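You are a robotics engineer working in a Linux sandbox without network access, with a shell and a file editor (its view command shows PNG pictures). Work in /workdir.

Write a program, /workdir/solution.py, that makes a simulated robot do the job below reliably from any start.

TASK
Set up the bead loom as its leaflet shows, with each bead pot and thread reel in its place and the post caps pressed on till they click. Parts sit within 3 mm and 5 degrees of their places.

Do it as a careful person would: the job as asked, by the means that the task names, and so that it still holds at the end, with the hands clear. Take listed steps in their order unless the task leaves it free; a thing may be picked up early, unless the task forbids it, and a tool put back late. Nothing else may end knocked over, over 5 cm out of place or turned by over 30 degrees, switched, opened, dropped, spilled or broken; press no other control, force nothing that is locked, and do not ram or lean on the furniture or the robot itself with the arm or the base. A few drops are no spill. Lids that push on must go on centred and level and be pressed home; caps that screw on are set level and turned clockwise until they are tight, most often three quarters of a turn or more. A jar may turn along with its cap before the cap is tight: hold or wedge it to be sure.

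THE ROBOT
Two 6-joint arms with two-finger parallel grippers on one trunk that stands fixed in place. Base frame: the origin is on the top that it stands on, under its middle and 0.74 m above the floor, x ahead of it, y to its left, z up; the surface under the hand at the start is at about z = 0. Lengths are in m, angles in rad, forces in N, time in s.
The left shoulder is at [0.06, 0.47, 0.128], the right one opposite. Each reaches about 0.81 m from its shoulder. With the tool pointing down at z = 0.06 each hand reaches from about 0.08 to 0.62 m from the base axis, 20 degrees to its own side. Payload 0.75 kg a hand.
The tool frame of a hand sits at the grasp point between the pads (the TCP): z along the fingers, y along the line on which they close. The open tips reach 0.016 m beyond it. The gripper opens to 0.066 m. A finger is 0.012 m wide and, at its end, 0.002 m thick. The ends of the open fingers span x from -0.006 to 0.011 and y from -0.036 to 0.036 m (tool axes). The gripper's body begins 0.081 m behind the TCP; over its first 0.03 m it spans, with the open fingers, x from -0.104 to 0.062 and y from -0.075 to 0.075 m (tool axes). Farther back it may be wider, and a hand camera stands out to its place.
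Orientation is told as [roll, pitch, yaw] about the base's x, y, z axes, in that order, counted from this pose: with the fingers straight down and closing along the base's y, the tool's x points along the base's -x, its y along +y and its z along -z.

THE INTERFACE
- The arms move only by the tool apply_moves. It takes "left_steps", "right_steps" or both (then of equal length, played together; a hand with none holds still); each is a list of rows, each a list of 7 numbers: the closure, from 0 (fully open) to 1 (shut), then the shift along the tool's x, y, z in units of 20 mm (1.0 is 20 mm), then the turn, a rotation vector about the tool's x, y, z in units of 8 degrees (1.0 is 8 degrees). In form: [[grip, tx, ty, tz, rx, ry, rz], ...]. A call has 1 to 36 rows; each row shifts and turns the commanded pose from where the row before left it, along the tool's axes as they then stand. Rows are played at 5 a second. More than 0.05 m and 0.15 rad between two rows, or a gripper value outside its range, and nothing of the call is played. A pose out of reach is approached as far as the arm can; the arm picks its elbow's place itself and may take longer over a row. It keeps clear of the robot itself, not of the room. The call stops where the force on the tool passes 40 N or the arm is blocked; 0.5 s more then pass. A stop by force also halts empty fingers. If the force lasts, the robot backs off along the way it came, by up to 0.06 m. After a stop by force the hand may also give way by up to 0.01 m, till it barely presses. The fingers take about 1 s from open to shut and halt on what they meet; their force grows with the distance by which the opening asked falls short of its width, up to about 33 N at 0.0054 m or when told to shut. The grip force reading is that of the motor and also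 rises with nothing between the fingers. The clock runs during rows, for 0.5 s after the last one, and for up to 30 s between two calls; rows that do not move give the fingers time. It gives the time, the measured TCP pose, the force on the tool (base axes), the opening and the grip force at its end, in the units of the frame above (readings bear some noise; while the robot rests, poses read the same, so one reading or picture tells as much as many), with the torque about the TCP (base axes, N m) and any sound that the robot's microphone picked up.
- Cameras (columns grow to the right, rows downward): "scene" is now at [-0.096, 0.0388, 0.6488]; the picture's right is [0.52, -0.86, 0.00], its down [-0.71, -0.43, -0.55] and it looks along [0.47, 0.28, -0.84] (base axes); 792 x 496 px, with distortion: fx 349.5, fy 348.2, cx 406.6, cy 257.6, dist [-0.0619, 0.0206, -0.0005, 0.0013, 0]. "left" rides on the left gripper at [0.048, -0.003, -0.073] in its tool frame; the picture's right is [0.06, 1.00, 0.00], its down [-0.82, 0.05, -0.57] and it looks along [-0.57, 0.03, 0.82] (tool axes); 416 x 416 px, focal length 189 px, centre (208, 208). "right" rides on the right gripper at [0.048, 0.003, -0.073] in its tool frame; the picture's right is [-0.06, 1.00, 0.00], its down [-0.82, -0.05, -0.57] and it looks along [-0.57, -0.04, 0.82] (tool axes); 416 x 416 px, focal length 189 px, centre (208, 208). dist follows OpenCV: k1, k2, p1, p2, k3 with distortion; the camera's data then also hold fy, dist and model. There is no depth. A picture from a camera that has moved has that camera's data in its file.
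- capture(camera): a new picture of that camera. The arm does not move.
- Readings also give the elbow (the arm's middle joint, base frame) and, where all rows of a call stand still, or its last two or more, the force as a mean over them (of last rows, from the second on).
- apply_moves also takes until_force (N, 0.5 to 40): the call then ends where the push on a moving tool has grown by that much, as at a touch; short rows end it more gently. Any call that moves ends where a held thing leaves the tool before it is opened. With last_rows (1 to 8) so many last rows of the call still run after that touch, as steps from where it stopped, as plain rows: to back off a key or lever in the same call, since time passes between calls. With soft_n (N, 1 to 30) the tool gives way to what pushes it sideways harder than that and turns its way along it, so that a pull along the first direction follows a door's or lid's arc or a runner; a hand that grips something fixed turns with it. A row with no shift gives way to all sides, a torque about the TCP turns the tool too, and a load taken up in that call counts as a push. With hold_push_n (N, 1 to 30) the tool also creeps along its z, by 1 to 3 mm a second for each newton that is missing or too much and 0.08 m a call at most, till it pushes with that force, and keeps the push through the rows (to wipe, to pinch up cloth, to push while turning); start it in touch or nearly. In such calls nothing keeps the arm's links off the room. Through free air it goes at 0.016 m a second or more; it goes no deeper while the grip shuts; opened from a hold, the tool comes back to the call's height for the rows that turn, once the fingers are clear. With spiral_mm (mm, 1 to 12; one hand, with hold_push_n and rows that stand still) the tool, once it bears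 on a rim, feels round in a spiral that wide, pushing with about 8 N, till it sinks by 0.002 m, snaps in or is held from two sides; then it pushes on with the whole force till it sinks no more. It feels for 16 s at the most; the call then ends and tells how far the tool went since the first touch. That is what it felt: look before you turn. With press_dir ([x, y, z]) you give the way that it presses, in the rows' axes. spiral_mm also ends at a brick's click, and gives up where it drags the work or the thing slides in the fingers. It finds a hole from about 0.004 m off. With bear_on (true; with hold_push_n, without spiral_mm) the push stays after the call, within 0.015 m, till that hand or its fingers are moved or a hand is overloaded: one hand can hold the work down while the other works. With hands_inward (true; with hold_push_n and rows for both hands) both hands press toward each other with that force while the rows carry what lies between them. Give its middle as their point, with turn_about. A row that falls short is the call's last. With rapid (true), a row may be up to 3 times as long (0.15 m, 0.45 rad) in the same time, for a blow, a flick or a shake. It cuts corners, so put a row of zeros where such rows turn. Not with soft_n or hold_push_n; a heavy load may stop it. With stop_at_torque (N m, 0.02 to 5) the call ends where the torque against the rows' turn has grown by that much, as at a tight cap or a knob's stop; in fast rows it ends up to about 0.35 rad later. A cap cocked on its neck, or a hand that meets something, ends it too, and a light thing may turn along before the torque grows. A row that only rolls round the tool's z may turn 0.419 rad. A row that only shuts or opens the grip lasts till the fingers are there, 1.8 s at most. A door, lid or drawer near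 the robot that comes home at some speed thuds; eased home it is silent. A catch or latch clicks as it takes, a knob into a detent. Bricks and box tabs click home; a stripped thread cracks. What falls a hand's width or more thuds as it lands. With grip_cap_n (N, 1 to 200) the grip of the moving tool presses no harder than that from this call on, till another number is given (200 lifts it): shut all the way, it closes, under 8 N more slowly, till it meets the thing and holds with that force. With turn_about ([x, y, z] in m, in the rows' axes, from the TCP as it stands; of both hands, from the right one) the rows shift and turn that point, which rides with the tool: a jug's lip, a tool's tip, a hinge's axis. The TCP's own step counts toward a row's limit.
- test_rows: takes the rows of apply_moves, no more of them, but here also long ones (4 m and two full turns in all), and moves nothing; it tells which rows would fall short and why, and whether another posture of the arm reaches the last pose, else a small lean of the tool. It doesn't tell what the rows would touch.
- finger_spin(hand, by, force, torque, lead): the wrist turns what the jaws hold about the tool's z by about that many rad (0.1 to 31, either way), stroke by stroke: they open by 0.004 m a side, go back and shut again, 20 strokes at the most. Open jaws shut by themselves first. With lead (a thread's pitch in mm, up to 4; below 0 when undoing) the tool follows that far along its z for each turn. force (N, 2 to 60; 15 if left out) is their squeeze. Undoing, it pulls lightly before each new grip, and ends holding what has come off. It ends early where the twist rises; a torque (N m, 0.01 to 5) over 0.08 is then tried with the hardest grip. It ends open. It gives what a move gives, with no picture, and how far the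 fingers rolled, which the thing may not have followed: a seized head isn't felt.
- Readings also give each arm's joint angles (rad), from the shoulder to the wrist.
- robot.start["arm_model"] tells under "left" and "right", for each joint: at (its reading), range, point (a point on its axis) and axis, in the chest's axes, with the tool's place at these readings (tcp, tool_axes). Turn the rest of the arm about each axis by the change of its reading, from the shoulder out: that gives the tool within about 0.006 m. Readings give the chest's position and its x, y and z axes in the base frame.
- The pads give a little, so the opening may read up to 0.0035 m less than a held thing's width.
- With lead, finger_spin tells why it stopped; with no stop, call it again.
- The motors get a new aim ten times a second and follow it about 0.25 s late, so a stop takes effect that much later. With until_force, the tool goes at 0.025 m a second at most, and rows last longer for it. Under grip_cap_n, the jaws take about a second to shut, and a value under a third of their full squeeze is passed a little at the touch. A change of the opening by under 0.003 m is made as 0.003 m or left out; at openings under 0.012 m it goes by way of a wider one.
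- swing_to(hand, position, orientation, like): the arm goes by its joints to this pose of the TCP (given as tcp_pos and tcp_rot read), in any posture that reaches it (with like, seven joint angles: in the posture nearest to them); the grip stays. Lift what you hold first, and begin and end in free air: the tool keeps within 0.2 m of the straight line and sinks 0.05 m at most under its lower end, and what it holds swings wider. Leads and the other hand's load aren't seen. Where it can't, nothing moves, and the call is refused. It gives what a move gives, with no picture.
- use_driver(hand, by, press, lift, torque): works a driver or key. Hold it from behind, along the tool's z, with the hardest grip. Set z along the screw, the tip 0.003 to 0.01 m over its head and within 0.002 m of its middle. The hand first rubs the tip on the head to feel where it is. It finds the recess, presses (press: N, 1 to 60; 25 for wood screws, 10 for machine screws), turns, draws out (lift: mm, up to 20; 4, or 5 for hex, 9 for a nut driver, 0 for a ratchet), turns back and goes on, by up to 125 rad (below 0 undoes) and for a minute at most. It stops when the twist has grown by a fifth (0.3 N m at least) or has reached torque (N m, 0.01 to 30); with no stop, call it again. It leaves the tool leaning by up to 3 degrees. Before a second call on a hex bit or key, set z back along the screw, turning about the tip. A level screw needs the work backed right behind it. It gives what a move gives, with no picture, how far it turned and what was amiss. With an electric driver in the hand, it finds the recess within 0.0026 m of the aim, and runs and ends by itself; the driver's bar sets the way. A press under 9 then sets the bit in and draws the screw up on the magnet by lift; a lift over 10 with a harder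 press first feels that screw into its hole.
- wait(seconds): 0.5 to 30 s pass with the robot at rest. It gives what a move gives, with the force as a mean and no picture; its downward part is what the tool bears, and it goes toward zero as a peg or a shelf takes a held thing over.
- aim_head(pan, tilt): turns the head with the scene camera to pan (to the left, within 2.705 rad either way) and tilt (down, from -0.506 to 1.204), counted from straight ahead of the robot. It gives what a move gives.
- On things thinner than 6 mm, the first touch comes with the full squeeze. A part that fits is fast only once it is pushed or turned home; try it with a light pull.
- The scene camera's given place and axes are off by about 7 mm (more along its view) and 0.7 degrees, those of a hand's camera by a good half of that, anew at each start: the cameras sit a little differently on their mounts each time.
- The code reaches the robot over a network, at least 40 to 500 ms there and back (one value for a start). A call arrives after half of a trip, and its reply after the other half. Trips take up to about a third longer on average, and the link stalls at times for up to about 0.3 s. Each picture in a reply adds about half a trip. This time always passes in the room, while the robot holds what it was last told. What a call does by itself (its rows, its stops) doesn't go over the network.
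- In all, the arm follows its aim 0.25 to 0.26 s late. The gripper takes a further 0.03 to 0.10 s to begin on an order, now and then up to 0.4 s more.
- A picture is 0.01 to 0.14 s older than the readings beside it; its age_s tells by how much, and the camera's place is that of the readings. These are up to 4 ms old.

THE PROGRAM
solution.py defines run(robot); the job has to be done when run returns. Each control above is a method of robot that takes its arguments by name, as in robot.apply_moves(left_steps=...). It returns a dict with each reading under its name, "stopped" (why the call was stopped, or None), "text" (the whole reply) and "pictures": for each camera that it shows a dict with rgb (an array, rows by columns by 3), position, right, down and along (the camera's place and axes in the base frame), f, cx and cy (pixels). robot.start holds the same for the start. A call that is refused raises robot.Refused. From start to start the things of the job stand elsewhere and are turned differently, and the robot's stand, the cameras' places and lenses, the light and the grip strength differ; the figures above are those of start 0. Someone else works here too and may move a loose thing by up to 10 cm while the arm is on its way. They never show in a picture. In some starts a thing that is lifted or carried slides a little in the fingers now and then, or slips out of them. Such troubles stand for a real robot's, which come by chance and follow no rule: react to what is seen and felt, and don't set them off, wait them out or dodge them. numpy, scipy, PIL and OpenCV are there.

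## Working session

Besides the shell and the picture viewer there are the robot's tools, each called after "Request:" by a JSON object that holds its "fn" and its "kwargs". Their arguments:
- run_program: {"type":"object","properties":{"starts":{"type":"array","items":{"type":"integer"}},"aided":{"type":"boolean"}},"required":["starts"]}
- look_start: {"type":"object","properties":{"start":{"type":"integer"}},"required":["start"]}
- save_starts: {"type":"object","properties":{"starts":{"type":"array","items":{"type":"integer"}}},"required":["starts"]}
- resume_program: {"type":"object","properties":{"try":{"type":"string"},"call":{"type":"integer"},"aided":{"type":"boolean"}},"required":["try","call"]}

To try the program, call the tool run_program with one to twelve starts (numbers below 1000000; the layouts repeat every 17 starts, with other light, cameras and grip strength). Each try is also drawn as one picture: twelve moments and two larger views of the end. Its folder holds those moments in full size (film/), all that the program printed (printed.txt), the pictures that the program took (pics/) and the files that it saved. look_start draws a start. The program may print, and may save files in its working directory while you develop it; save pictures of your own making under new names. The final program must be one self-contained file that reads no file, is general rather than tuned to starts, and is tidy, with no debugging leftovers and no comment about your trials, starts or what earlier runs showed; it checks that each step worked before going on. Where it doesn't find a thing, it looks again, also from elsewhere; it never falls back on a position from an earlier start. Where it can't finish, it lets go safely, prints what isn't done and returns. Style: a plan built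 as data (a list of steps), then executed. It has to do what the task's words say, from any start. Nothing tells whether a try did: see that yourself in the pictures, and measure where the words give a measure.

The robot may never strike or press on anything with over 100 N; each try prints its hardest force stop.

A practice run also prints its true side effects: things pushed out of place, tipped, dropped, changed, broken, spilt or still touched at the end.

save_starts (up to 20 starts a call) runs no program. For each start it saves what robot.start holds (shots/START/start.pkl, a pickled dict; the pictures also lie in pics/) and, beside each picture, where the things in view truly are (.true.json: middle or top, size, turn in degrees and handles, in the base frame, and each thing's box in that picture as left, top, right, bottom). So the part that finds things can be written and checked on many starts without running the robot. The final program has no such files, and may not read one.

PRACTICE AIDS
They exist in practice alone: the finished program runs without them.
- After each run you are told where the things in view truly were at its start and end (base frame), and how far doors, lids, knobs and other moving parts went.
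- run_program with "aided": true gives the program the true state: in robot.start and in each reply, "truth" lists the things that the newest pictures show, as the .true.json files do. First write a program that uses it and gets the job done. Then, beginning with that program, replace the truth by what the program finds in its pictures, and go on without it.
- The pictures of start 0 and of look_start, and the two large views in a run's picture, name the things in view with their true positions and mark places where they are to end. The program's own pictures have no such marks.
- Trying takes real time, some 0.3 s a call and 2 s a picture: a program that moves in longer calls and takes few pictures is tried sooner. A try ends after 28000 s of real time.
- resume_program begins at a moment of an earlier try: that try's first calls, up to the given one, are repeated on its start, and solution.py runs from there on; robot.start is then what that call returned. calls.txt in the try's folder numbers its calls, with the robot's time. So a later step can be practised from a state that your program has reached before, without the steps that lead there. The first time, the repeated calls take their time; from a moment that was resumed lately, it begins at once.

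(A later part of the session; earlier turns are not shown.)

Request:
{"fn": "run_program", "kwargs": {"starts": [153,154,155,156,157,158,159,160]}}

```text
start 153: the program ran to its end; ended at 822 s after 535 calls; force stops 0; side effects: none; picture: runs/041_start153/film.png
truly, at the start (base frame, m): loom base middle [0.169, 0.245, 0.024], turned 0.0 degrees; slotted post middle [0.383, 0.522, 0.032], turned -20.0 degrees; slotted post middle [0.257, 0.52, 0.032], turned 60.0 degrees; slotted post middle [0.294, 0.09, 0.032], turned 66.0 degrees; slotted post middle [0.208, 0.453, 0.032], turned -132.0 degrees; warp roller middle [0.126, 0.092, 0.012], turned -93.0 degrees; warp comb middle [0.308, 0.365, 0.03], turned -73.0 degrees; warp roller middle [0.401, 0.105, 0.012], turned -157.0 degrees; warp comb middle [0.317, 0.492, 0.03], turned -167.0 degrees; red bead pot middle [0.436, -0.01, 0.014], turned -68.0 degrees; white bead pot middle [0.398, 0.241, 0.014], turned -177.0 degrees; blue bead pot middle [0.111, -0.014, 0.014], turned 67.0 degrees; black thread reel middle [0.304, -0.164, 0.019], turned 146.0 degrees; yellow thread reel middle [0.527, 0.388, 0.019], turned -54.0 degrees; post cap middle [0.312, 0.016, 0.008], turned 2.0 degrees; post cap middle [0.196, -0.027, 0.008], turned -73.0 degrees
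truly, at the end (base frame, m): loom base middle [0.232, 0.29, 0.024], turned 28.0 degrees; slotted post middle [0.126, 0.181, 0.051], turned 29.0 degrees; slotted post middle [0.382, 0.319, 0.051], turned 29.0 degrees; slotted post middle [0.082, 0.261, 0.051], turned 28.0 degrees; slotted post middle [0.338, 0.4, 0.051], turned -151.0 degrees; warp roller middle [0.359, 0.36, 0.061], turned -151.0 degrees; warp comb middle [0.322, 0.339, 0.049], turned -152.0 degrees; warp roller middle [0.104, 0.221, 0.061], turned -151.0 degrees; warp comb middle [0.142, 0.241, 0.049], turned -152.0 degrees; red bead pot middle [0.194, 0.241, 0.033], turned -164.0 degrees; white bead pot middle [0.243, 0.267, 0.033], turned -149.0 degrees; blue bead pot middle [0.294, 0.294, 0.033], turned 59.0 degrees; black thread reel middle [0.184, 0.306, 0.038], turned 103.0 degrees; yellow thread reel middle [0.246, 0.338, 0.038], turned -169.0 degrees; post cap middle [0.126, 0.181, 0.083], turned -151.0 degrees; post cap middle [0.382, 0.319, 0.083], turned -151.0 degrees
The loom is set up.

start 154: the program ran to its end; ended at 1128 s after 578 calls; force stops 1, the hardest at 40 N; side effects: none; picture: runs/041_start154/film.png
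truly, at the start (base frame, m): loom base middle [0.283, 0.154, 0.024], turned -87.0 degrees; slotted post middle [0.095, 0.113, 0.032], turned -53.0 degrees; slotted post middle [0.446, 0.441, 0.032], turned -76.0 degrees; slotted post middle [0.162, 0.311, 0.032], turned 126.0 degrees; slotted post middle [0.106, 0.187, 0.032], turned 67.0 degrees; warp roller middle [0.213, 0.423, 0.012], turned 147.0 degrees; warp comb middle [0.047, 0.309, 0.03], turned 22.0 degrees; warp roller middle [0.428, 0.198, 0.012], turned -14.0 degrees; warp comb middle [0.355, 0.448, 0.03], turned 102.0 degrees; red bead pot middle [0.09, 0.028, 0.014], turned 88.0 degrees; white bead pot middle [0.202, -0.079, 0.014], turned -126.0 degrees; blue bead pot middle [0.252, -0.197, 0.014], turned -71.0 degrees; black thread reel middle [0.499, -0.15, 0.019], turned 144.0 degrees; yellow thread reel middle [0.332, -0.071, 0.019], turned -176.0 degrees; post cap middle [0.405, -0.053, 0.008], turned 24.0 degrees; post cap middle [0.418, -0.11, 0.008], turned 80.0 degrees
truly, at the end (base frame, m): loom base middle [0.283, 0.152, 0.024], turned -87.0 degrees; slotted post middle [0.335, 0.009, 0.051], turned 93.0 degrees; slotted post middle [0.23, 0.295, 0.051], turned -88.0 degrees; slotted post middle [0.322, 0.299, 0.051], turned 93.0 degrees; slotted post middle [0.243, 0.005, 0.051], turned 93.0 degrees; warp roller middle [0.29, 0.007, 0.061], turned 92.0 degrees; warp comb middle [0.287, 0.05, 0.049], turned 93.0 degrees; warp roller middle [0.275, 0.297, 0.061], turned 92.0 degrees; warp comb middle [0.278, 0.254, 0.049], turned 92.0 degrees; red bead pot middle [0.254, 0.207, 0.033], turned 127.0 degrees; white bead pot middle [0.257, 0.151, 0.033], turned 119.0 degrees; blue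 bead pot middle [0.259, 0.094, 0.033], turned 165.0 degrees; black thread reel middle [0.317, 0.189, 0.038], turned -141.0 degrees; yellow thread reel middle [0.32, 0.118, 0.038], turned -155.0 degrees; post cap middle [0.23, 0.295, 0.083], turned -88.0 degrees; post cap middle [0.322, 0.299, 0.083], turned 92.0 degrees
The loom is set up.

start 155: the program ran to its end; ended at 892 s after 537 calls; force stops 0; side effects: none; picture: runs/041_start155/film.png
truly, at the start (base frame, m): loom base middle [0.264, 0.112, 0.024], turned -83.0 degrees; slotted post middle [0.276, 0.323, 0.032], turned -76.0 degrees; slotted post middle [0.13, 0.213, 0.032], turned -144.0 degrees; slotted post middle [0.439, 0.26, 0.032], turned -41.0 degrees; slotted post middle [0.092, 0.037, 0.032], turned -18.0 degrees; warp roller middle [0.391, 0.21, 0.012], turned -3.0 degrees; warp comb middle [0.439, 0.332, 0.03], turned -100.0 degrees; warp roller middle [0.382, -0.033, 0.012], turned 2.0 degrees; warp comb middle [0.042, 0.311, 0.03], turned -174.0 degrees; red bead pot middle [0.297, -0.107, 0.014], turned 33.0 degrees; white bead pot middle [0.439, -0.067, 0.014], turned 97.0 degrees; blue bead pot middle [0.109, -0.184, 0.014], turned -4.0 degrees; black thread reel middle [0.412, -0.147, 0.019], turned 46.0 degrees; yellow thread reel middle [0.443, 0.05, 0.019], turned 78.0 degrees; post cap middle [0.187, -0.155, 0.008], turned -175.0 degrees; post cap middle [0.203, -0.208, 0.008], turned 68.0 degrees
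truly, at the end (base frame, m): loom base middle [0.264, 0.112, 0.024], turned -83.0 degrees; slotted post middle [0.292, 0.261, 0.051], turned -83.0 degrees; slotted post middle [0.2, 0.25, 0.051], turned 97.0 degrees; slotted post middle [0.237, -0.038, 0.051], turned -83.0 degrees; slotted post middle [0.328, -0.026, 0.051], turned -83.0 degrees; warp roller middle [0.247, 0.255, 0.061], turned 97.0 degrees; warp comb middle [0.251, 0.213, 0.049], turned -83.0 degrees; warp roller middle [0.284, -0.031, 0.061], turned -83.0 degrees; warp comb middle [0.277, 0.011, 0.049], turned -83.0 degrees; red bead pot middle [0.231, 0.164, 0.033], turned -122.0 degrees; white bead pot middle [0.238, 0.108, 0.033], turned 159.0 degrees; blue bead pot middle [0.246, 0.053, 0.033], turned -51.0 degrees; black thread reel middle [0.296, 0.151, 0.038], turned -50.0 degrees; yellow thread reel middle [0.304, 0.082, 0.038], turned 68.0 degrees; post cap middle [0.2, 0.25, 0.083], turned 97.0 degrees; post cap middle [0.237, -0.037, 0.084], turned -83.0 degrees
The loom is set up.

start 156: the program ran to its end; ended at 926 s after 466 calls; force stops 1, the hardest at 40 N; side effects: none; picture: runs/041_start156/film.png
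truly, at the start (base frame, m): loom base middle [0.263, 0.211, 0.024], turned -92.0 degrees; slotted post middle [0.282, 0.492, 0.032], turned 41.0 degrees; slotted post middle [0.37, 0.466, 0.032], turned 2.0 degrees; slotted post middle [0.493, 0.5, 0.032], turned 103.0 degrees; slotted post middle [0.113, 0.201, 0.032], turned 131.0 degrees; warp roller middle [0.387, 0.269, 0.012], turned -3.0 degrees; warp comb middle [0.105, 0.297, 0.03], turned 159.0 degrees; warp roller middle [0.374, 0.077, 0.012], turned -6.0 degrees; warp comb middle [0.441, 0.32, 0.03], turned 11.0 degrees; red bead pot middle [0.211, -0.041, 0.014], turned 34.0 degrees; white bead pot middle [0.375, -0.062, 0.014], turned -3.0 degrees; blue bead pot middle [0.432, -0.076, 0.014], turned 87.0 degrees; black thread reel middle [0.43, 0.131, 0.019], turned -133.0 degrees; yellow thread reel middle [0.374, 0.395, 0.019], turned -70.0 degrees; post cap middle [0.44, 0.06, 0.008], turned 15.0 degrees; post cap middle [0.13, -0.055, 0.008], turned -84.0 degrees
truly, at the end (base frame, m): loom base middle [0.26, 0.214, 0.024], turned -92.0 degrees; slotted post middle [0.312, 0.357, 0.051], turned -92.0 degrees; slotted post middle [0.22, 0.361, 0.051], turned -92.0 degrees; slotted post middle [0.208, 0.071, 0.051], turned -92.0 degrees; slotted post middle [0.301, 0.067, 0.051], turned -92.0 degrees; warp roller middle [0.267, 0.359, 0.061], turned 87.0 degrees; warp comb middle [0.256, 0.112, 0.049], turned -93.0 degrees; warp roller middle [0.254, 0.069, 0.061], turned -93.0 degrees; warp comb middle [0.265, 0.316, 0.049], turned 88.0 degrees; red bead pot middle [0.237, 0.27, 0.033], turned -40.0 degrees; white bead pot middle [0.234, 0.216, 0.033], turned -18.0 degrees; blue bead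 pot middle [0.232, 0.16, 0.033], turned -131.0 degrees; black thread reel middle [0.298, 0.247, 0.038], turned -174.0 degrees; yellow thread reel middle [0.295, 0.177, 0.038], turned -126.0 degrees; post cap middle [0.22, 0.361, 0.083], turned -92.0 degrees; post cap middle [0.312, 0.357, 0.083], turned -92.0 degrees
The loom is set up.

start 157: the program ran to its end; ended at 897 s after 536 calls; force stops 0; side effects: none; picture: runs/041_start157/film.png
truly, at the start (base frame, m): loom base middle [0.258, 0.096, 0.024], turned -87.0 degrees; slotted post middle [0.456, 0.057, 0.032], turned -163.0 degrees; slotted post middle [0.081, 0.136, 0.032], turned -5.0 degrees; slotted post middle [0.413, 0.161, 0.032], turned -74.0 degrees; slotted post middle [0.149, 0.292, 0.032], turned -169.0 degrees; warp roller middle [0.431, 0.398, 0.012], turned -6.0 degrees; warp comb middle [0.05, 0.263, 0.03], turned 4.0 degrees; warp roller middle [0.553, -0.226, 0.012], turned 163.0 degrees; warp comb middle [0.322, 0.37, 0.03], turned 163.0 degrees; red bead pot middle [0.207, -0.241, 0.014], turned -92.0 degrees; white bead pot middle [0.288, -0.148, 0.014], turned 93.0 degrees; blue bead pot middle [0.385, 0.037, 0.014], turned -90.0 degrees; black thread reel middle [0.435, -0.047, 0.019], turned -3.0 degrees; yellow thread reel middle [0.441, 0.213, 0.019], turned 31.0 degrees; post cap middle [0.436, -0.132, 0.008], turned 87.0 degrees; post cap middle [0.107, -0.248, 0.008], turned -48.0 degrees
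truly, at the end (base frame, m): loom base middle [0.257, 0.096, 0.024], turned -86.0 degrees; slotted post middle [0.294, 0.244, 0.051], turned -86.0 degrees; slotted post middle [0.22, -0.051, 0.051], turned 94.0 degrees; slotted post middle [0.202, 0.238, 0.051], turned -87.0 degrees; slotted post middle [0.312, -0.045, 0.051], turned -87.0 degrees; warp roller middle [0.248, 0.241, 0.061], turned 94.0 degrees; warp comb middle [0.263, -0.006, 0.049], turned 94.0 degrees; warp roller middle [0.267, -0.048, 0.061], turned -86.0 degrees; warp comb middle [0.251, 0.198, 0.049], turned -86.0 degrees; red bead pot middle [0.228, 0.151, 0.033], turned 105.0 degrees; white bead pot middle [0.231, 0.095, 0.033], turned -48.0 degrees; blue bead pot middle [0.235, 0.038, 0.033], turned -139.0 degrees; black thread reel middle [0.291, 0.133, 0.038], turned 1.0 degrees; yellow thread reel middle [0.295, 0.063, 0.038], turned 35.0 degrees; post cap middle [0.202, 0.238, 0.083], turned 94.0 degrees; post cap middle [0.294, 0.244, 0.083], turned 94.0 degrees
The loom is set up.

start 158: the program ran to its end; ended at 1065 s after 580 calls; force stops 0; side effects: none; picture: runs/041_start158/film.png
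truly, at the start (base frame, m): loom base middle [0.27, 0.082, 0.024], turned -83.0 degrees; slotted post middle [0.377, 0.348, 0.032], turned -46.0 degrees; slotted post middle [0.455, 0.211, 0.032], turned -105.0 degrees; slotted post middle [0.45, 0.35, 0.032], turned 2.0 degrees; slotted post middle [0.311, 0.348, 0.032], turned 122.0 degrees; warp roller middle [0.385, 0.175, 0.012], turned 0.0 degrees; warp comb middle [0.186, 0.414, 0.03], turned 163.0 degrees; warp roller middle [0.385, -0.015, 0.012], turned 0.0 degrees; warp comb middle [0.071, 0.211, 0.03], turned 105.0 degrees; red bead pot middle [0.053, -0.081, 0.014], turned 150.0 degrees; white bead pot middle [0.366, -0.154, 0.014], turned -68.0 degrees; blue bead pot middle [0.436, 0.008, 0.014], turned -103.0 degrees; black thread reel middle [0.449, 0.127, 0.019], turned -74.0 degrees; yellow thread reel middle [0.344, 0.433, 0.019], turned -115.0 degrees; post cap middle [0.189, -0.186, 0.008], turned -24.0 degrees; post cap middle [0.401, -0.231, 0.008], turned 42.0 degrees
truly, at the end (base frame, m): loom base middle [0.271, 0.085, 0.024], turned -83.0 degrees; slotted post middle [0.208, 0.223, 0.051], turned -83.0 degrees; slotted post middle [0.299, 0.234, 0.051], turned -83.0 degrees; slotted post middle [0.244, -0.064, 0.051], turned -83.0 degrees; slotted post middle [0.335, -0.053, 0.051], turned 97.0 degrees; warp roller middle [0.253, 0.229, 0.061], turned 97.0 degrees; warp comb middle [0.284, -0.016, 0.049], turned -83.0 degrees; warp roller middle [0.29, -0.059, 0.061], turned 97.0 degrees; warp comb middle [0.258, 0.186, 0.049], turned 97.0 degrees; red bead pot middle [0.239, 0.138, 0.033], turned 67.0 degrees; white bead pot middle [0.246, 0.082, 0.033], turned -24.0 degrees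; blue bead pot middle [0.252, 0.027, 0.033], turned -48.0 degrees; black thread reel middle [0.303, 0.124, 0.038], turned -48.0 degrees; yellow thread reel middle [0.311, 0.055, 0.038], turned -179.0 degrees; post cap middle [0.244, -0.064, 0.083], turned -82.0 degrees; post cap middle [0.299, 0.234, 0.083], turned 97.0 degrees
The loom is set up.

start 159: the program ran to its end; ended at 148 s after 62 calls; force stops 0; side effects: none; picture: runs/041_start159/film.png
truly, at the start (base frame, m): loom base middle [0.174, 0.065, 0.024], turned 97.0 degrees; slotted post middle [0.258, 0.272, 0.032], turned -8.0 degrees; slotted post middle [0.32, 0.352, 0.032], turned 24.0 degrees; slotted post middle [0.314, 0.469, 0.032], turned -128.0 degrees; slotted post middle [0.253, 0.329, 0.032], turned 161.0 degrees; warp roller middle [0.422, 0.482, 0.012], turned 118.0 degrees; warp comb middle [0.42, 0.314, 0.03], turned -89.0 degrees; warp roller middle [0.345, 0.009, 0.012], turned 14.0 degrees; warp comb middle [0.301, 0.178, 0.03], turned 178.0 degrees; red bead pot middle [0.199, -0.209, 0.014], turned -179.0 degrees; white bead pot middle [0.378, -0.107, 0.014], turned 162.0 degrees; blue bead pot middle [0.058, -0.185, 0.014], turned 51.0 degrees; black thread reel middle [0.3, -0.166, 0.019], turned 162.0 degrees; yellow thread reel middle [0.391, 0.132, 0.019], turned 60.0 degrees; post cap middle [0.428, 0.059, 0.008], turned 76.0 degrees; post cap middle [0.46, -0.177, 0.008], turned -170.0 degrees
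truly, at the end (base frame, m): loom base middle [0.174, 0.065, 0.024], turned 97.0 degrees; slotted post middle [0.258, 0.272, 0.032], turned -8.0 degrees; slotted post middle [0.32, 0.352, 0.032], turned 24.0 degrees; slotted post middle [0.314, 0.469, 0.032], turned -128.0 degrees; slotted post middle [0.253, 0.329, 0.032], turned 161.0 degrees; warp roller middle [0.422, 0.482, 0.012], turned 118.0 degrees; warp comb middle [0.42, 0.314, 0.03], turned -89.0 degrees; warp roller middle [0.345, 0.009, 0.012], turned 14.0 degrees; warp comb middle [0.301, 0.178, 0.03], turned 178.0 degrees; red bead pot middle [0.199, -0.209, 0.014], turned -179.0 degrees; white bead pot middle [0.378, -0.107, 0.014], turned 162.0 degrees; blue bead pot middle [0.058, -0.185, 0.014], turned 51.0 degrees; black thread reel middle [0.3, -0.166, 0.019], turned 162.0 degrees; yellow thread reel middle [0.391, 0.132, 0.019], turned 60.0 degrees; post cap middle [0.428, 0.059, 0.008], turned 76.0 degrees; post cap middle [0.46, -0.177, 0.008], turned -170.0 degrees
 stopped: stopped in row 12 (left hand): the arm was blocked; the commanded pose is now the measured one)
Not done: white pot at 0, -26 mm (the left arm stopped: stopped in row 12 (left hand): the arm was blocked; the commanded pose is now the measured one)
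Not done: blue pot at 56, -26 mm (the left arm stopped: stopped in row 12 (left hand): the arm was blocked; the commanded pose is now the measured one)
Not done: black reel at -35, 36 mm (the left arm stopped: stopped in row 12 (left hand): the arm was blocked; the commanded pose is now the measured one)
Not done: yellow reel at 35, 36 mm (the left arm stopped: stopped in row 12 (left hand): the arm was blocked; the commanded pose is now the measured one)
Not done: comb at -102, 0 mm (the left arm stopped: stopped in row 12 (left hand): the arm was blocked; the commanded pose is now the measured one)
Not done: comb at 102, 0 mm (the left arm stopped: stopped in row 12 (left hand): the arm was blocked; the commanded pose is now the measured one)
Not done: post at -145, -46 mm (the left arm stopped: stopped in row 12 (left hand): the arm was blocked; the commanded pose is now the measured one)
Not done: post at -145, 46 mm (the left arm stopped: stopped in row 12 (left hand): the arm was blocked; the commanded pose is now the measured one)
Not done: post at 145, -46 mm (the left arm stopped: stopped in row 12 (left hand): the arm was blocked; the commanded pose is now the measured one)
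Not done: post at 145, 46 mm (the left arm stopped: stopped in row 12 (left hand): the arm was blocked; the commanded pose is now the measured one)
Not done: roller at -145, 0 mm (the left arm stopped: stopped in row 12 (left hand): the arm was blocked; the commanded pose is now the measured one)
Not done: roller at 145, 0 mm (the left arm stopped: stopped in row 12 (left hand): the arm was blocked; the commanded pose is now the measured one)
Not done: cap at -145, -46 mm (the left arm stopped: stopped in row 12 (left hand): the arm was blocked; the commanded pose is now the measured one)
Not done: cap at -145, 46 mm (the left arm stopped: stopped in row 12 (left hand): the arm was blocked; the commanded pose is now the measured one)
Not done: cap at 145, -46 mm (the left arm stopped: stopped in row 12 (left hand): the arm was blocked; the commanded pose is now the measured one)
Not done: cap at 145, 46 mm (the left arm stopped: stopped in row 12 (left hand): the arm was blocked; the commanded pose is now the measured one)

start 160: the program ran to its end; ended at 925 s after 510 calls; force stops 0; side effects: none; picture: runs/041_start160/film.png
truly, at the start (base frame, m): loom base middle [0.27, 0.08, 0.024], turned -90.0 degrees; slotted post middle [0.445, 0.376, 0.032], turned 87.0 degrees; slotted post middle [0.401, 0.112, 0.032], turned 95.0 degrees; slotted post middle [0.191, 0.343, 0.032], turned -63.0 degrees; slotted post middle [0.508, 0.396, 0.032], turned -126.0 degrees; warp roller middle [0.089, 0.138, 0.012], turned -10.0 degrees; warp comb middle [0.435, 0.291, 0.03], turned -35.0 degrees; warp roller middle [0.402, -0.064, 0.012], turned 8.0 degrees; warp comb middle [0.347, 0.375, 0.03], turned -26.0 degrees; red bead pot middle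 [0.076, -0.116, 0.014], turned -109.0 degrees; white bead pot middle [0.419, 0.053, 0.014], turned 8.0 degrees; blue bead pot middle [0.489, -0.24, 0.014], turned -36.0 degrees; black thread reel middle [0.163, -0.08, 0.019], turned -52.0 degrees; yellow thread reel middle [0.452, 0.18, 0.019], turned -159.0 degrees; post cap middle [0.466, -0.121, 0.008], turned -93.0 degrees; post cap middle [0.462, -0.052, 0.008], turned 26.0 degrees
truly, at the end (base frame, m): loom base middle [0.267, 0.081, 0.024], turned -89.0 degrees; slotted post middle [0.223, -0.064, 0.051], turned -89.0 degrees; slotted post middle [0.22, 0.225, 0.051], turned 90.0 degrees; slotted post middle [0.315, -0.063, 0.051], turned 91.0 degrees; slotted post middle [0.312, 0.226, 0.051], turned 90.0 degrees; warp roller middle [0.266, 0.226, 0.061], turned -90.0 degrees; warp comb middle [0.266, 0.183, 0.049], turned -89.0 degrees; warp roller middle [0.268, -0.064, 0.061], turned -89.0 degrees; warp comb middle [0.268, -0.021, 0.049], turned 90.0 degrees; red bead pot middle [0.241, 0.137, 0.033], turned -180.0 degrees; white bead pot middle [0.242, 0.08, 0.033], turned -154.0 degrees; blue bead pot middle [0.242, 0.025, 0.033], turned -3.0 degrees; black thread reel middle [0.303, 0.116, 0.038], turned 38.0 degrees; yellow thread reel middle [0.303, 0.046, 0.038], turned -172.0 degrees; post cap middle [0.312, 0.226, 0.083], turned 90.0 degrees; post cap middle [0.22, 0.225, 0.083], turned -90.0 degrees
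The loom is set up.
```

```bash
cd /workdir; cat runs/041_start159/printed.txt | head -5; cut -c1-260 runs/041_start159/calls.txt; ls runs/041_start159 runs/041_start159/pics | head -80
```

```text
Not done: red pot at -56, -26 mm (the left arm stopped: stopped in row 12 (left hand): the arm was blocked; the commanded pose is now the measured one)
Not done: white pot at 0, -26 mm (the left arm stopped: stopped in row 12 (left hand): the arm was blocked; the commanded pose is now the measured one)
Not done: blue pot at 56, -26 mm (the left arm stopped: stopped in row 12 (left hand): the arm was blocked; the commanded pose is now the measured one)
Not done: black reel at -35, 36 mm (the left arm stopped: stopped in row 12 (left hand): the arm was blocked; the commanded pose is now the measured one)
Not done: yellow reel at 35, 36 mm (the left arm stopped: stopped in row 12 (left hand): the arm was blocked; the commanded pose is now the measured one)
1 1.0 s swing_to
2 3.5 s apply_moves
3 4.3 s swing_to
4 8.5 s apply_moves
5 9.6 s aim_head
6 9.7 s capture
7 20.5 s apply_moves
8 20.5 s capture
9 23.2 s apply_moves
10 23.9 s apply_moves
11 24.7 s swing_to
12 29.3 s apply_moves
13 29.4 s capture
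14 34.0 s apply_moves
15 34.7 s apply_moves
16 34.8 s capture
17 44.3 s apply_moves
18 44.4 s capture
19 47.1 s apply_moves
20 47.8 s apply_moves
21 48.6 s swing_to
22 53.2 s apply_moves
23 53.3 s capture
24 57.8 s apply_moves
25 58.5 s apply_moves
26 58.6 s capture
27 67.9 s apply_moves
28 68.0 s capture
29 70.7 s apply_moves
30 71.5 s apply_moves
31 72.3 s swing_to
32 76.7 s apply_moves
33 76.7 s capture
34 81.0 s apply_moves
35 81.8 s apply_moves
36 81.9 s capture
37 91.1 s apply_moves
38 91.2 s capture
39 93.8 s apply_moves
40 94.6 s apply_moves
41 95.4 s swing_to
42 99.8 s apply_moves
43 99.9 s capture
44 104.2 s apply_moves
45 105.0 s apply_moves
46 105.1 s capture
47 114.6 s apply_moves
48 114.6 s capture
49 117.4 s apply_moves
50 118.2 s apply_moves
51 119.0 s swing_to
52 123.4 s apply_moves
53 123.4 s capture
54 128.0 s apply_moves
55 128.8 s apply_moves
56 128.8 s capture
57 138.6 s apply_moves
58 138.7 s capture
59 141.5 s apply_moves
60 142.3 s apply_moves
61 143.1 s swing_to
62 147.5 s apply_moves
runs/041_start159:
calls.txt
film
film.png
pics
printed.txt
solution.py

runs/041_start159/pics:
000_left.json
000_left.png
000_right.json
000_right.png
000_scene.json
000_scene.png
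007_scene.json
007_scene.png
010_left.json
010_left.png
016_scene.json
016_scene.png
020_scene.json
020_scene.png
023_left.json
023_left.png
029_scene.json
029_scene.png
033_scene.json
033_scene.png
036_left.json
036_left.png
042_scene.json
042_scene.png
046_scene.json
046_scene.png
049_left.json
049_left.png
055_scene.json
055_scene.png
058_scene.json
058_scene.png
061_left.json
061_left.png
067_scene.json
067_scene.png
070_scene.json
070_scene.png
073_left.json
073_left.png
```

View /workdir/runs/041_start159/film.png

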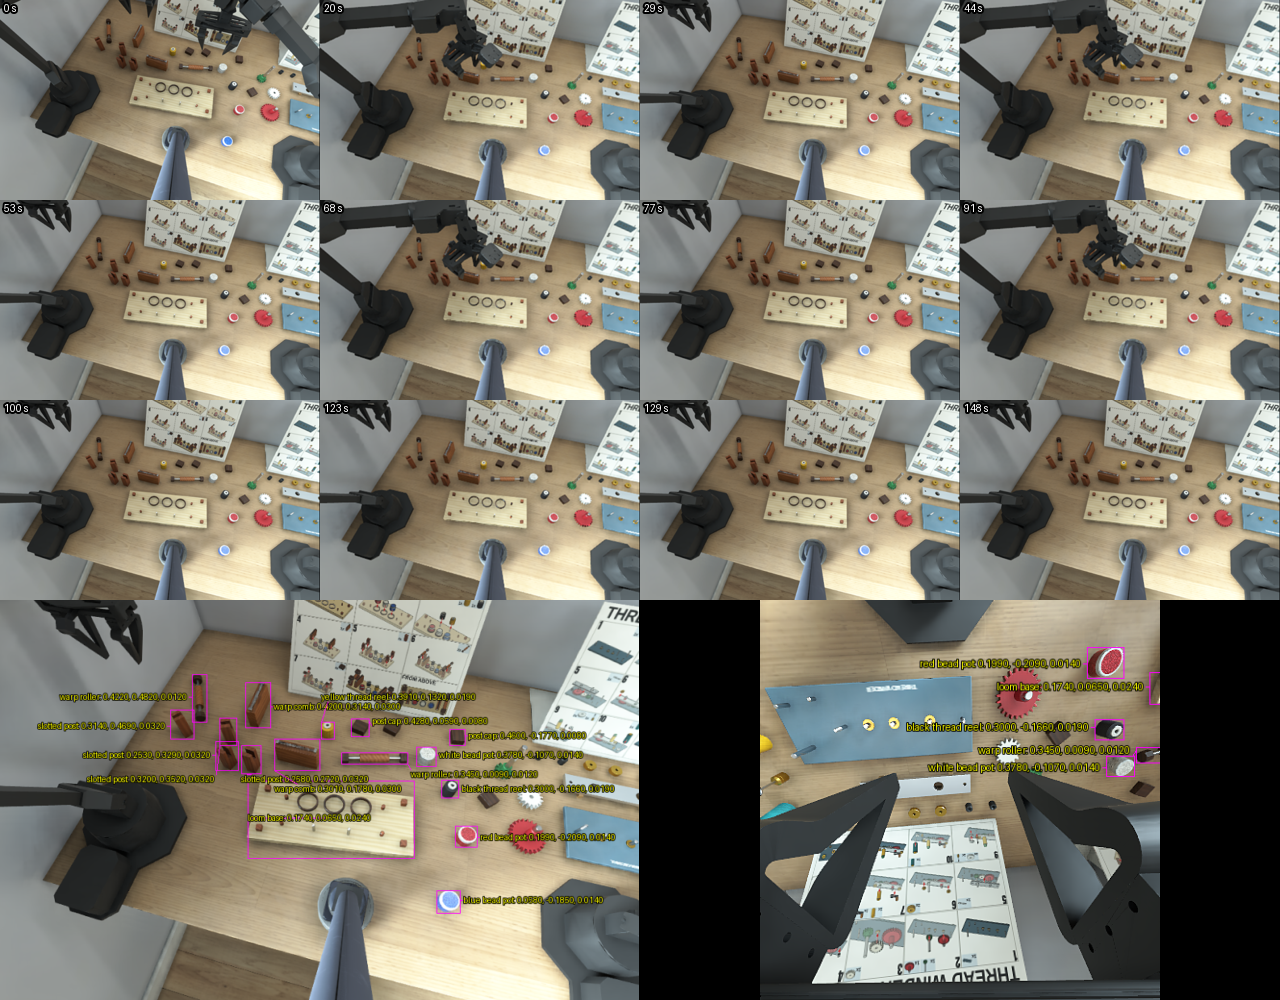

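```bash
cd /workdir && ls src dev && grep -n "def \|^class " src/e_*.py src/f_*.py src/g_*.py src/h_*.py src/i_*.py | cut -c1-150; python3 - <<'E'
import json
for n in ['000','010','023','036']:
    d=json.load(open(f'/workdir/runs/041_start159/pics/{n}_left.json'));print(n,{k:v for k,v in d.items()})
E
```

```text
dev:
__pycache__
basic.py
build.py
e1.py
ed.py
fallen.py
hooks.py
kin.py
load.py
mont.py
old_shapes.py
plan_all.sh
replay.py
shapefit.py
t1.py
t10.py
t11.py
t12.py
t13.py
t14.py
t15.py
t16.py
t17.py
t18.py
t19.py
t2.py
t20.py
t21.py
t22.py
t23.py
t24.py
t25.py
t26.py
t27.py
t28.py
t29.py
t3.py
t30.py
t31.py
t32.py
t33.py
t34.py
t35.py
t36.py
t37.py
t38.py
t39.py
t4.py
t40.py
t41.py
t42.py
t43.py
t44.py
t45.py
t46.py
t47.py
t48.py
t5.py
t6.py
t7.py
t8.py
t9.py
tidy1.py
tidy2.py
unused.py
vm.py
x_caps.py
x_drop.py
x_drop2.py
x_probe.py
x_resume.py
x_scout.py
x_slant.py
x_tip.py

src:
a_geometry.py
b_shapes.py
c_vision.py
d_finder.py
e_arm.py
f_room.py
g_bench.py
h_moves.py
i_job.py
src/e_arm.py:13:class Setback(Exception):
src/e_arm.py:17:def about_y(angle):
src/e_arm.py:21:def about_z(angle):
src/e_arm.py:25:class Chain:
src/e_arm.py:29:    def __init__(self, start, side):
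src/e_arm.py:37:    def angles(self, pose):
src/e_arm.py:47:    def joints(self, angles):
src/e_arm.py:56:    def pose(self, angles):
src/e_arm.py:59:    def leftmost(self, angles):
src/e_arm.py:68:class Calibration:
src/e_arm.py:73:    def __init__(self):
src/e_arm.py:81:    def __getitem__(self, name):
src/e_arm.py:85:    def belief(self):
src/e_arm.py:89:    def belief(self, belief):
src/e_arm.py:92:    def loom_pose(self):
src/e_arm.py:95:    def fade(self, name, kept):
src/e_arm.py:104:    def loosen(self, name, spreads):
src/e_arm.py:108:    def learn(self, view, bodies, others, predict):
src/e_arm.py:121:        def model(values):
src/e_arm.py:130:class Arm:
src/e_arm.py:133:    def __init__(self, robot, side, calibration):
src/e_arm.py:143:    def reading(self):
src/e_arm.py:148:    def width(self):
src/e_arm.py:152:    def pose(self):
src/e_arm.py:156:    def target(self):
src/e_arm.py:160:    def mount(self):
src/e_arm.py:163:    def true_of(self, reading):
src/e_arm.py:167:    def reading_for(self, pose):
src/e_arm.py:171:    def margin(self, pose):
src/e_arm.py:178:    def _take(self, reply):
src/e_arm.py:186:    def _lose_aim(self):
src/e_arm.py:189:    def _play(self, aims, may_stop=False, **options):
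src/e_arm.py:208:    def _aim_for(self, wish):
src/e_arm.py:216:    def follow(self, *legs, **options):
src/e_arm.py:225:    def creep(self, *stages):
src/e_arm.py:234:    def press(self, newtons, way, rows=6, **options):
src/e_arm.py:240:    def touch(self, way, newtons):
src/e_arm.py:246:    def swing(self, reading):
src/e_arm.py:255:    def anchor(self):
src/e_arm.py:262:    def set_opening(self, opening):
src/e_arm.py:266:    def grip(self, opening):
src/e_arm.py:270:    def look(self, picture=None):
src/e_arm.py:286:    def learn_mount(self, picture):
src/f_room.py:10:def hand_points(opening_mm):
src/f_room.py:27:def headroom(tool, opening):
src/f_room.py:34:class Block:
src/f_room.py:41:    def around(body):
src/f_room.py:52:class Obstacles:
src/f_room.py:53:    def __init__(self, blocks):
src/f_room.py:58:    def gaps(self, points, extra=0.0):
src/f_room.py:71:    def widest_opening(self, tool, width):
src/f_room.py:73:        def room(opening):
src/f_room.py:78:    def crowding(self, tool, opening, floor=0.0):
src/f_room.py:88:def fixed_blocks(arms):
src/f_room.py:101:def find_wall(finder):
src/f_room.py:112:def mask_robot(view, arms):
src/f_room.py:129:def cut_off(columns, view, covered, outside=0):
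src/f_room.py:137:class Clutter:
src/f_room.py:140:    def __init__(self, columns=np.zeros((0, 3))):
src/f_room.py:149:    def seen_by(finder, known, wall):
src/f_room.py:161:    def pared_by(self, finder):
src/f_room.py:166:    def distances(self, spot):
src/f_room.py:193:class Grip:
src/f_room.py:203:    def all_for(kind, pose):
src/f_room.py:216:    def slanted(self):
src/f_room.py:223:    def is_square(self):
src/f_room.py:227:    def rise(self):
src/f_room.py:231:    def depth(self):
src/f_room.py:236:    def rolls(self):
src/f_room.py:240:    def span(self, roll=0.0):
src/f_room.py:244:    def tool(self, roll=0.0):
src/f_room.py:250:    def suits(self, rest):
src/f_room.py:259:class Load(Grip):
src/f_room.py:266:    def tool(self, roll=0.0):
src/f_room.py:269:    def body(self, tool):
src/f_room.py:273:class Poke(Grip):
src/f_room.py:276:    def __init__(self, kind, lean):
src/f_room.py:279:    def tool(self, roll=0.0):
src/f_room.py:285:class Hold:
src/f_room.py:294:    def tool(self):
src/f_room.py:298:def cost_of(option):
src/f_room.py:302:def cheapest(options):
src/f_room.py:306:def like_poses(kind, pose):
src/f_room.py:314:def turns_of(pose, step):
src/f_room.py:318:def lift_of(body):
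src/f_room.py:323:def backed(tool, height=CARRY_HEIGHT + 0.016):
src/f_room.py:328:def best_hold(arm, grip, poses, obstacles, rolls=ROLLS[:1], failed=()):
src/g_bench.py:11:class Step:
src/g_bench.py:20:    def kind(self):
src/g_bench.py:23:    def __str__(self):
src/g_bench.py:27:def overlap(body, other, gap=0.0):
src/g_bench.py:38:class Bench:
src/g_bench.py:41:    def __init__(self, robot, plan):
src/g_bench.py:51:    def goal(self, step):
src/g_bench.py:54:    def assembly(self, ahead=()):
src/g_bench.py:59:    def things(self, *without, ahead=()):
src/g_bench.py:63:    def obstacles(self, *without, ahead=()):
src/g_bench.py:67:    def is_free(self, body, without=None, gap=-0.004):
src/g_bench.py:70:    def can_lie(self, body):
src/g_bench.py:76:    def has_room_for_loom(self):
src/g_bench.py:84:    def learn_loom(self, view, camera, others=()):
src/g_bench.py:103:    def learn_arm(self, arm, looks):
src/g_bench.py:119:    def head_view(self, aim):
src/g_bench.py:125:        def camera():
src/g_bench.py:138:    def trust_in(self, sighting):
src/g_bench.py:142:    def missing(self):
src/g_bench.py:149:    def admit(self, part):
src/g_bench.py:153:    def gather(self, finder, earlier=()):
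src/g_bench.py:164:    def in_sight(self, view):
src/g_bench.py:172:    def gaps_in_assembly(self, view):
src/g_bench.py:179:    def survey(self):
src/g_bench.py:210:    def finder_for(self, arm, *without):
src/g_bench.py:220:    def doubt(self, part):
src/g_bench.py:227:    def spot(self, arm, part, shift):
src/g_bench.py:247:    def fallen(self, finder, kind, lead=None):
src/g_bench.py:249:        def is_new(sighting):
src/g_bench.py:258:    def fit_load(self, view, tool):
src/g_bench.py:262:        def fit_from(start, spread):
src/g_bench.py:263:            def in_hand(values):
src/g_bench.py:279:    def shows_in_place(self, view, step):
src/g_bench.py:284:        def fit_from(start):
src/g_bench.py:293:    def reopen(self, step):
src/h_moves.py:9:class Move:
src/h_moves.py:18:    def cost(self):
src/h_moves.py:23:class Drag:
src/h_moves.py:28:    def loom_after(self, loom, share):
src/h_moves.py:37:    def tool_after(self, loom, share):
src/h_moves.py:41:def steadied(put):
src/h_moves.py:48:class Planner:
src/h_moves.py:51:    def __init__(self, bench):
src/h_moves.py:54:    def hold(self, arm, grip, poses, obstacles, rolls=ROLLS[:1]):
src/h_moves.py:57:    def holds(self, kind, pose, obstacles, picking=False):
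src/h_moves.py:64:    def can_pick(self, part, *without, ahead=()):
src/h_moves.py:68:    def can_put(self, step, *without):
src/h_moves.py:72:    def free_spots(self, part):
src/h_moves.py:79:    def onward(self, pose, kind, puts, obstacles):
src/h_moves.py:88:    def relay(self, best, part, picks, puts, worst=np.inf):
src/h_moves.py:110:    def bring(self, part, step, direct=True):
src/h_moves.py:119:    def step_for(self, kind):
src/h_moves.py:122:    def set_aside(self, part):
src/h_moves.py:126:    def first_move(self, step, parts):
src/h_moves.py:154:    def way_out(self, part, hold):
src/h_moves.py:158:        def is_clear(shift):
src/h_moves.py:162:        def cost(shift):
src/h_moves.py:169:    def next_move(self, step, arm):
src/h_moves.py:183:    def tipped(self, arm, obstacles):
src/h_moves.py:195:    def poke(self, step):
src/h_moves.py:201:    def drag(self, step):
src/h_moves.py:213:        def effort(drag):
src/h_moves.py:217:        def will_do(drag):
src/h_moves.py:226:def path_through(arm, stations):
src/h_moves.py:241:def clear_path(arm, goal, obstacles, load=None):
src/h_moves.py:248:    def clearance(poses):
src/h_moves.py:251:    def drawn_in(pose, share):
src/h_moves.py:264:def viewpoints(arm, spots, heights, obstacles, most):
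src/i_job.py:22:class Fitting:
src/i_job.py:26:    def __init__(self, bench, hold, step):
src/i_job.py:30:    def tool(self, height, way=UP, out=0.0, tilt=0.0):
src/i_job.py:37:    def height(self):
src/i_job.py:40:    def error(self): return mm(difference(self.load.body(self.arm.pose).pose, self.bench.goal(self.step) @ self.like)) + " " + truth_n
src/i_job.py:42:    def lower(self, look):
src/i_job.py:62:    def corners(self):
src/i_job.py:76:    def hook_on(self, way, look):
src/i_job.py:80:        def ramp(out, above=0.0):
src/i_job.py:99:class Job:
src/i_job.py:100:    def __init__(self, robot, plan):
src/i_job.py:110:    def travel(self, arm, goal):
src/i_job.py:121:    def park(self, arm):
src/i_job.py:128:    def withdraw(self):
src/i_job.py:145:    def survey(self):
src/i_job.py:149:    def look_at_loom(self, arm):
src/i_job.py:158:    def check_loom(self, arm):
src/i_job.py:162:    def views_of(self, spot, heights, most):
src/i_job.py:168:    def calibrate(self, arm):
src/i_job.py:176:    def lookouts(self):
src/i_job.py:193:    def examine(self, lead):
src/i_job.py:207:    def hunt(self):
src/i_job.py:223:    def scout(self, part):
src/i_job.py:234:    def prepare(self):
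src/i_job.py:245:    def unconfirmed(self, steps):
src/i_job.py:259:    def looks_right(self, step):
src/i_job.py:265:    def hover(self, hold, obstacles):
src/i_job.py:273:    def close_on(self, hold, obstacles):
src/i_job.py:289:    def check_load(self, arm):
src/i_job.py:293:    def let_go(self, arm):
src/i_job.py:298:    def draw_out(self, arm, height):
src/i_job.py:310:    def pick(self, part, hold):
src/i_job.py:338:    def stand_on_table(self, move):
src/i_job.py:360:    def listen(self, arm, step):
src/i_job.py:367:    def insert(self, hold, step):
src/i_job.py:370:        def look():
src/i_job.py:396:    def press_home(self, step, hold):
src/i_job.py:401:        def tool(height):
src/i_job.py:423:    def drag_loom(self, drag):
src/i_job.py:439:    def is_done(self, step):
src/i_job.py:442:    def choose(self, step):
src/i_job.py:465:    def advance(self, step):
src/i_job.py:478:    def persist(self, name, action, is_done):
src/i_job.py:495:    def can_begin(self, step):
src/i_job.py:500:    def next_step(self):
src/i_job.py:504:    def inspect(self, steps):
src/i_job.py:517:    def empty_hands(self):
src/i_job.py:524:    def stand_down(self):
src/i_job.py:528:    def see_through(self, step):
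src/i_job.py:534:    def work(self):
src/i_job.py:545:    def execute(self):
src/i_job.py:554:    def reason(self, step):
src/i_job.py:559:def run(robot):
000 {'position': [0.2899, 0.245, 0.3219], 'right': [-0.059, 0.9982, 0.0067], 'down': [0.8212, 0.0447, 0.569], 'along': [0.5677, 0.0391, -0.8223], 'f': 189.1, 'cx': 208.0, 'cy': 208.0, 'age_s': 0.043}
010 {'position': [0.2359, 0.1867, 0.2724], 'right': [0.9351, -0.3544, -0.0022], 'down': [-0.2889, -0.7656, 0.5748], 'along': [-0.2053, -0.5369, -0.8183], 'f': 189.1, 'cx': 208.0, 'cy': 208.0, 'age_s': 0.037}
023 {'position': [0.235, 0.184, 0.273], 'right': [0.9346, -0.3557, 0.0011], 'down': [-0.2919, -0.7651, 0.574], 'along': [-0.2033, -0.5368, -0.8188], 'f': 189.1, 'cx': 208.0, 'cy': 208.0, 'age_s': 0.048}
036 {'position': [0.2355, 0.1848, 0.2731], 'right': [0.9352, -0.3542, -0.004], 'down': [-0.288, -0.7667, 0.5737], 'along': [-0.2063, -0.5354, -0.8191], 'f': 189.1, 'cx': 208.0, 'cy': 208.0, 'age_s': 0.036}
```

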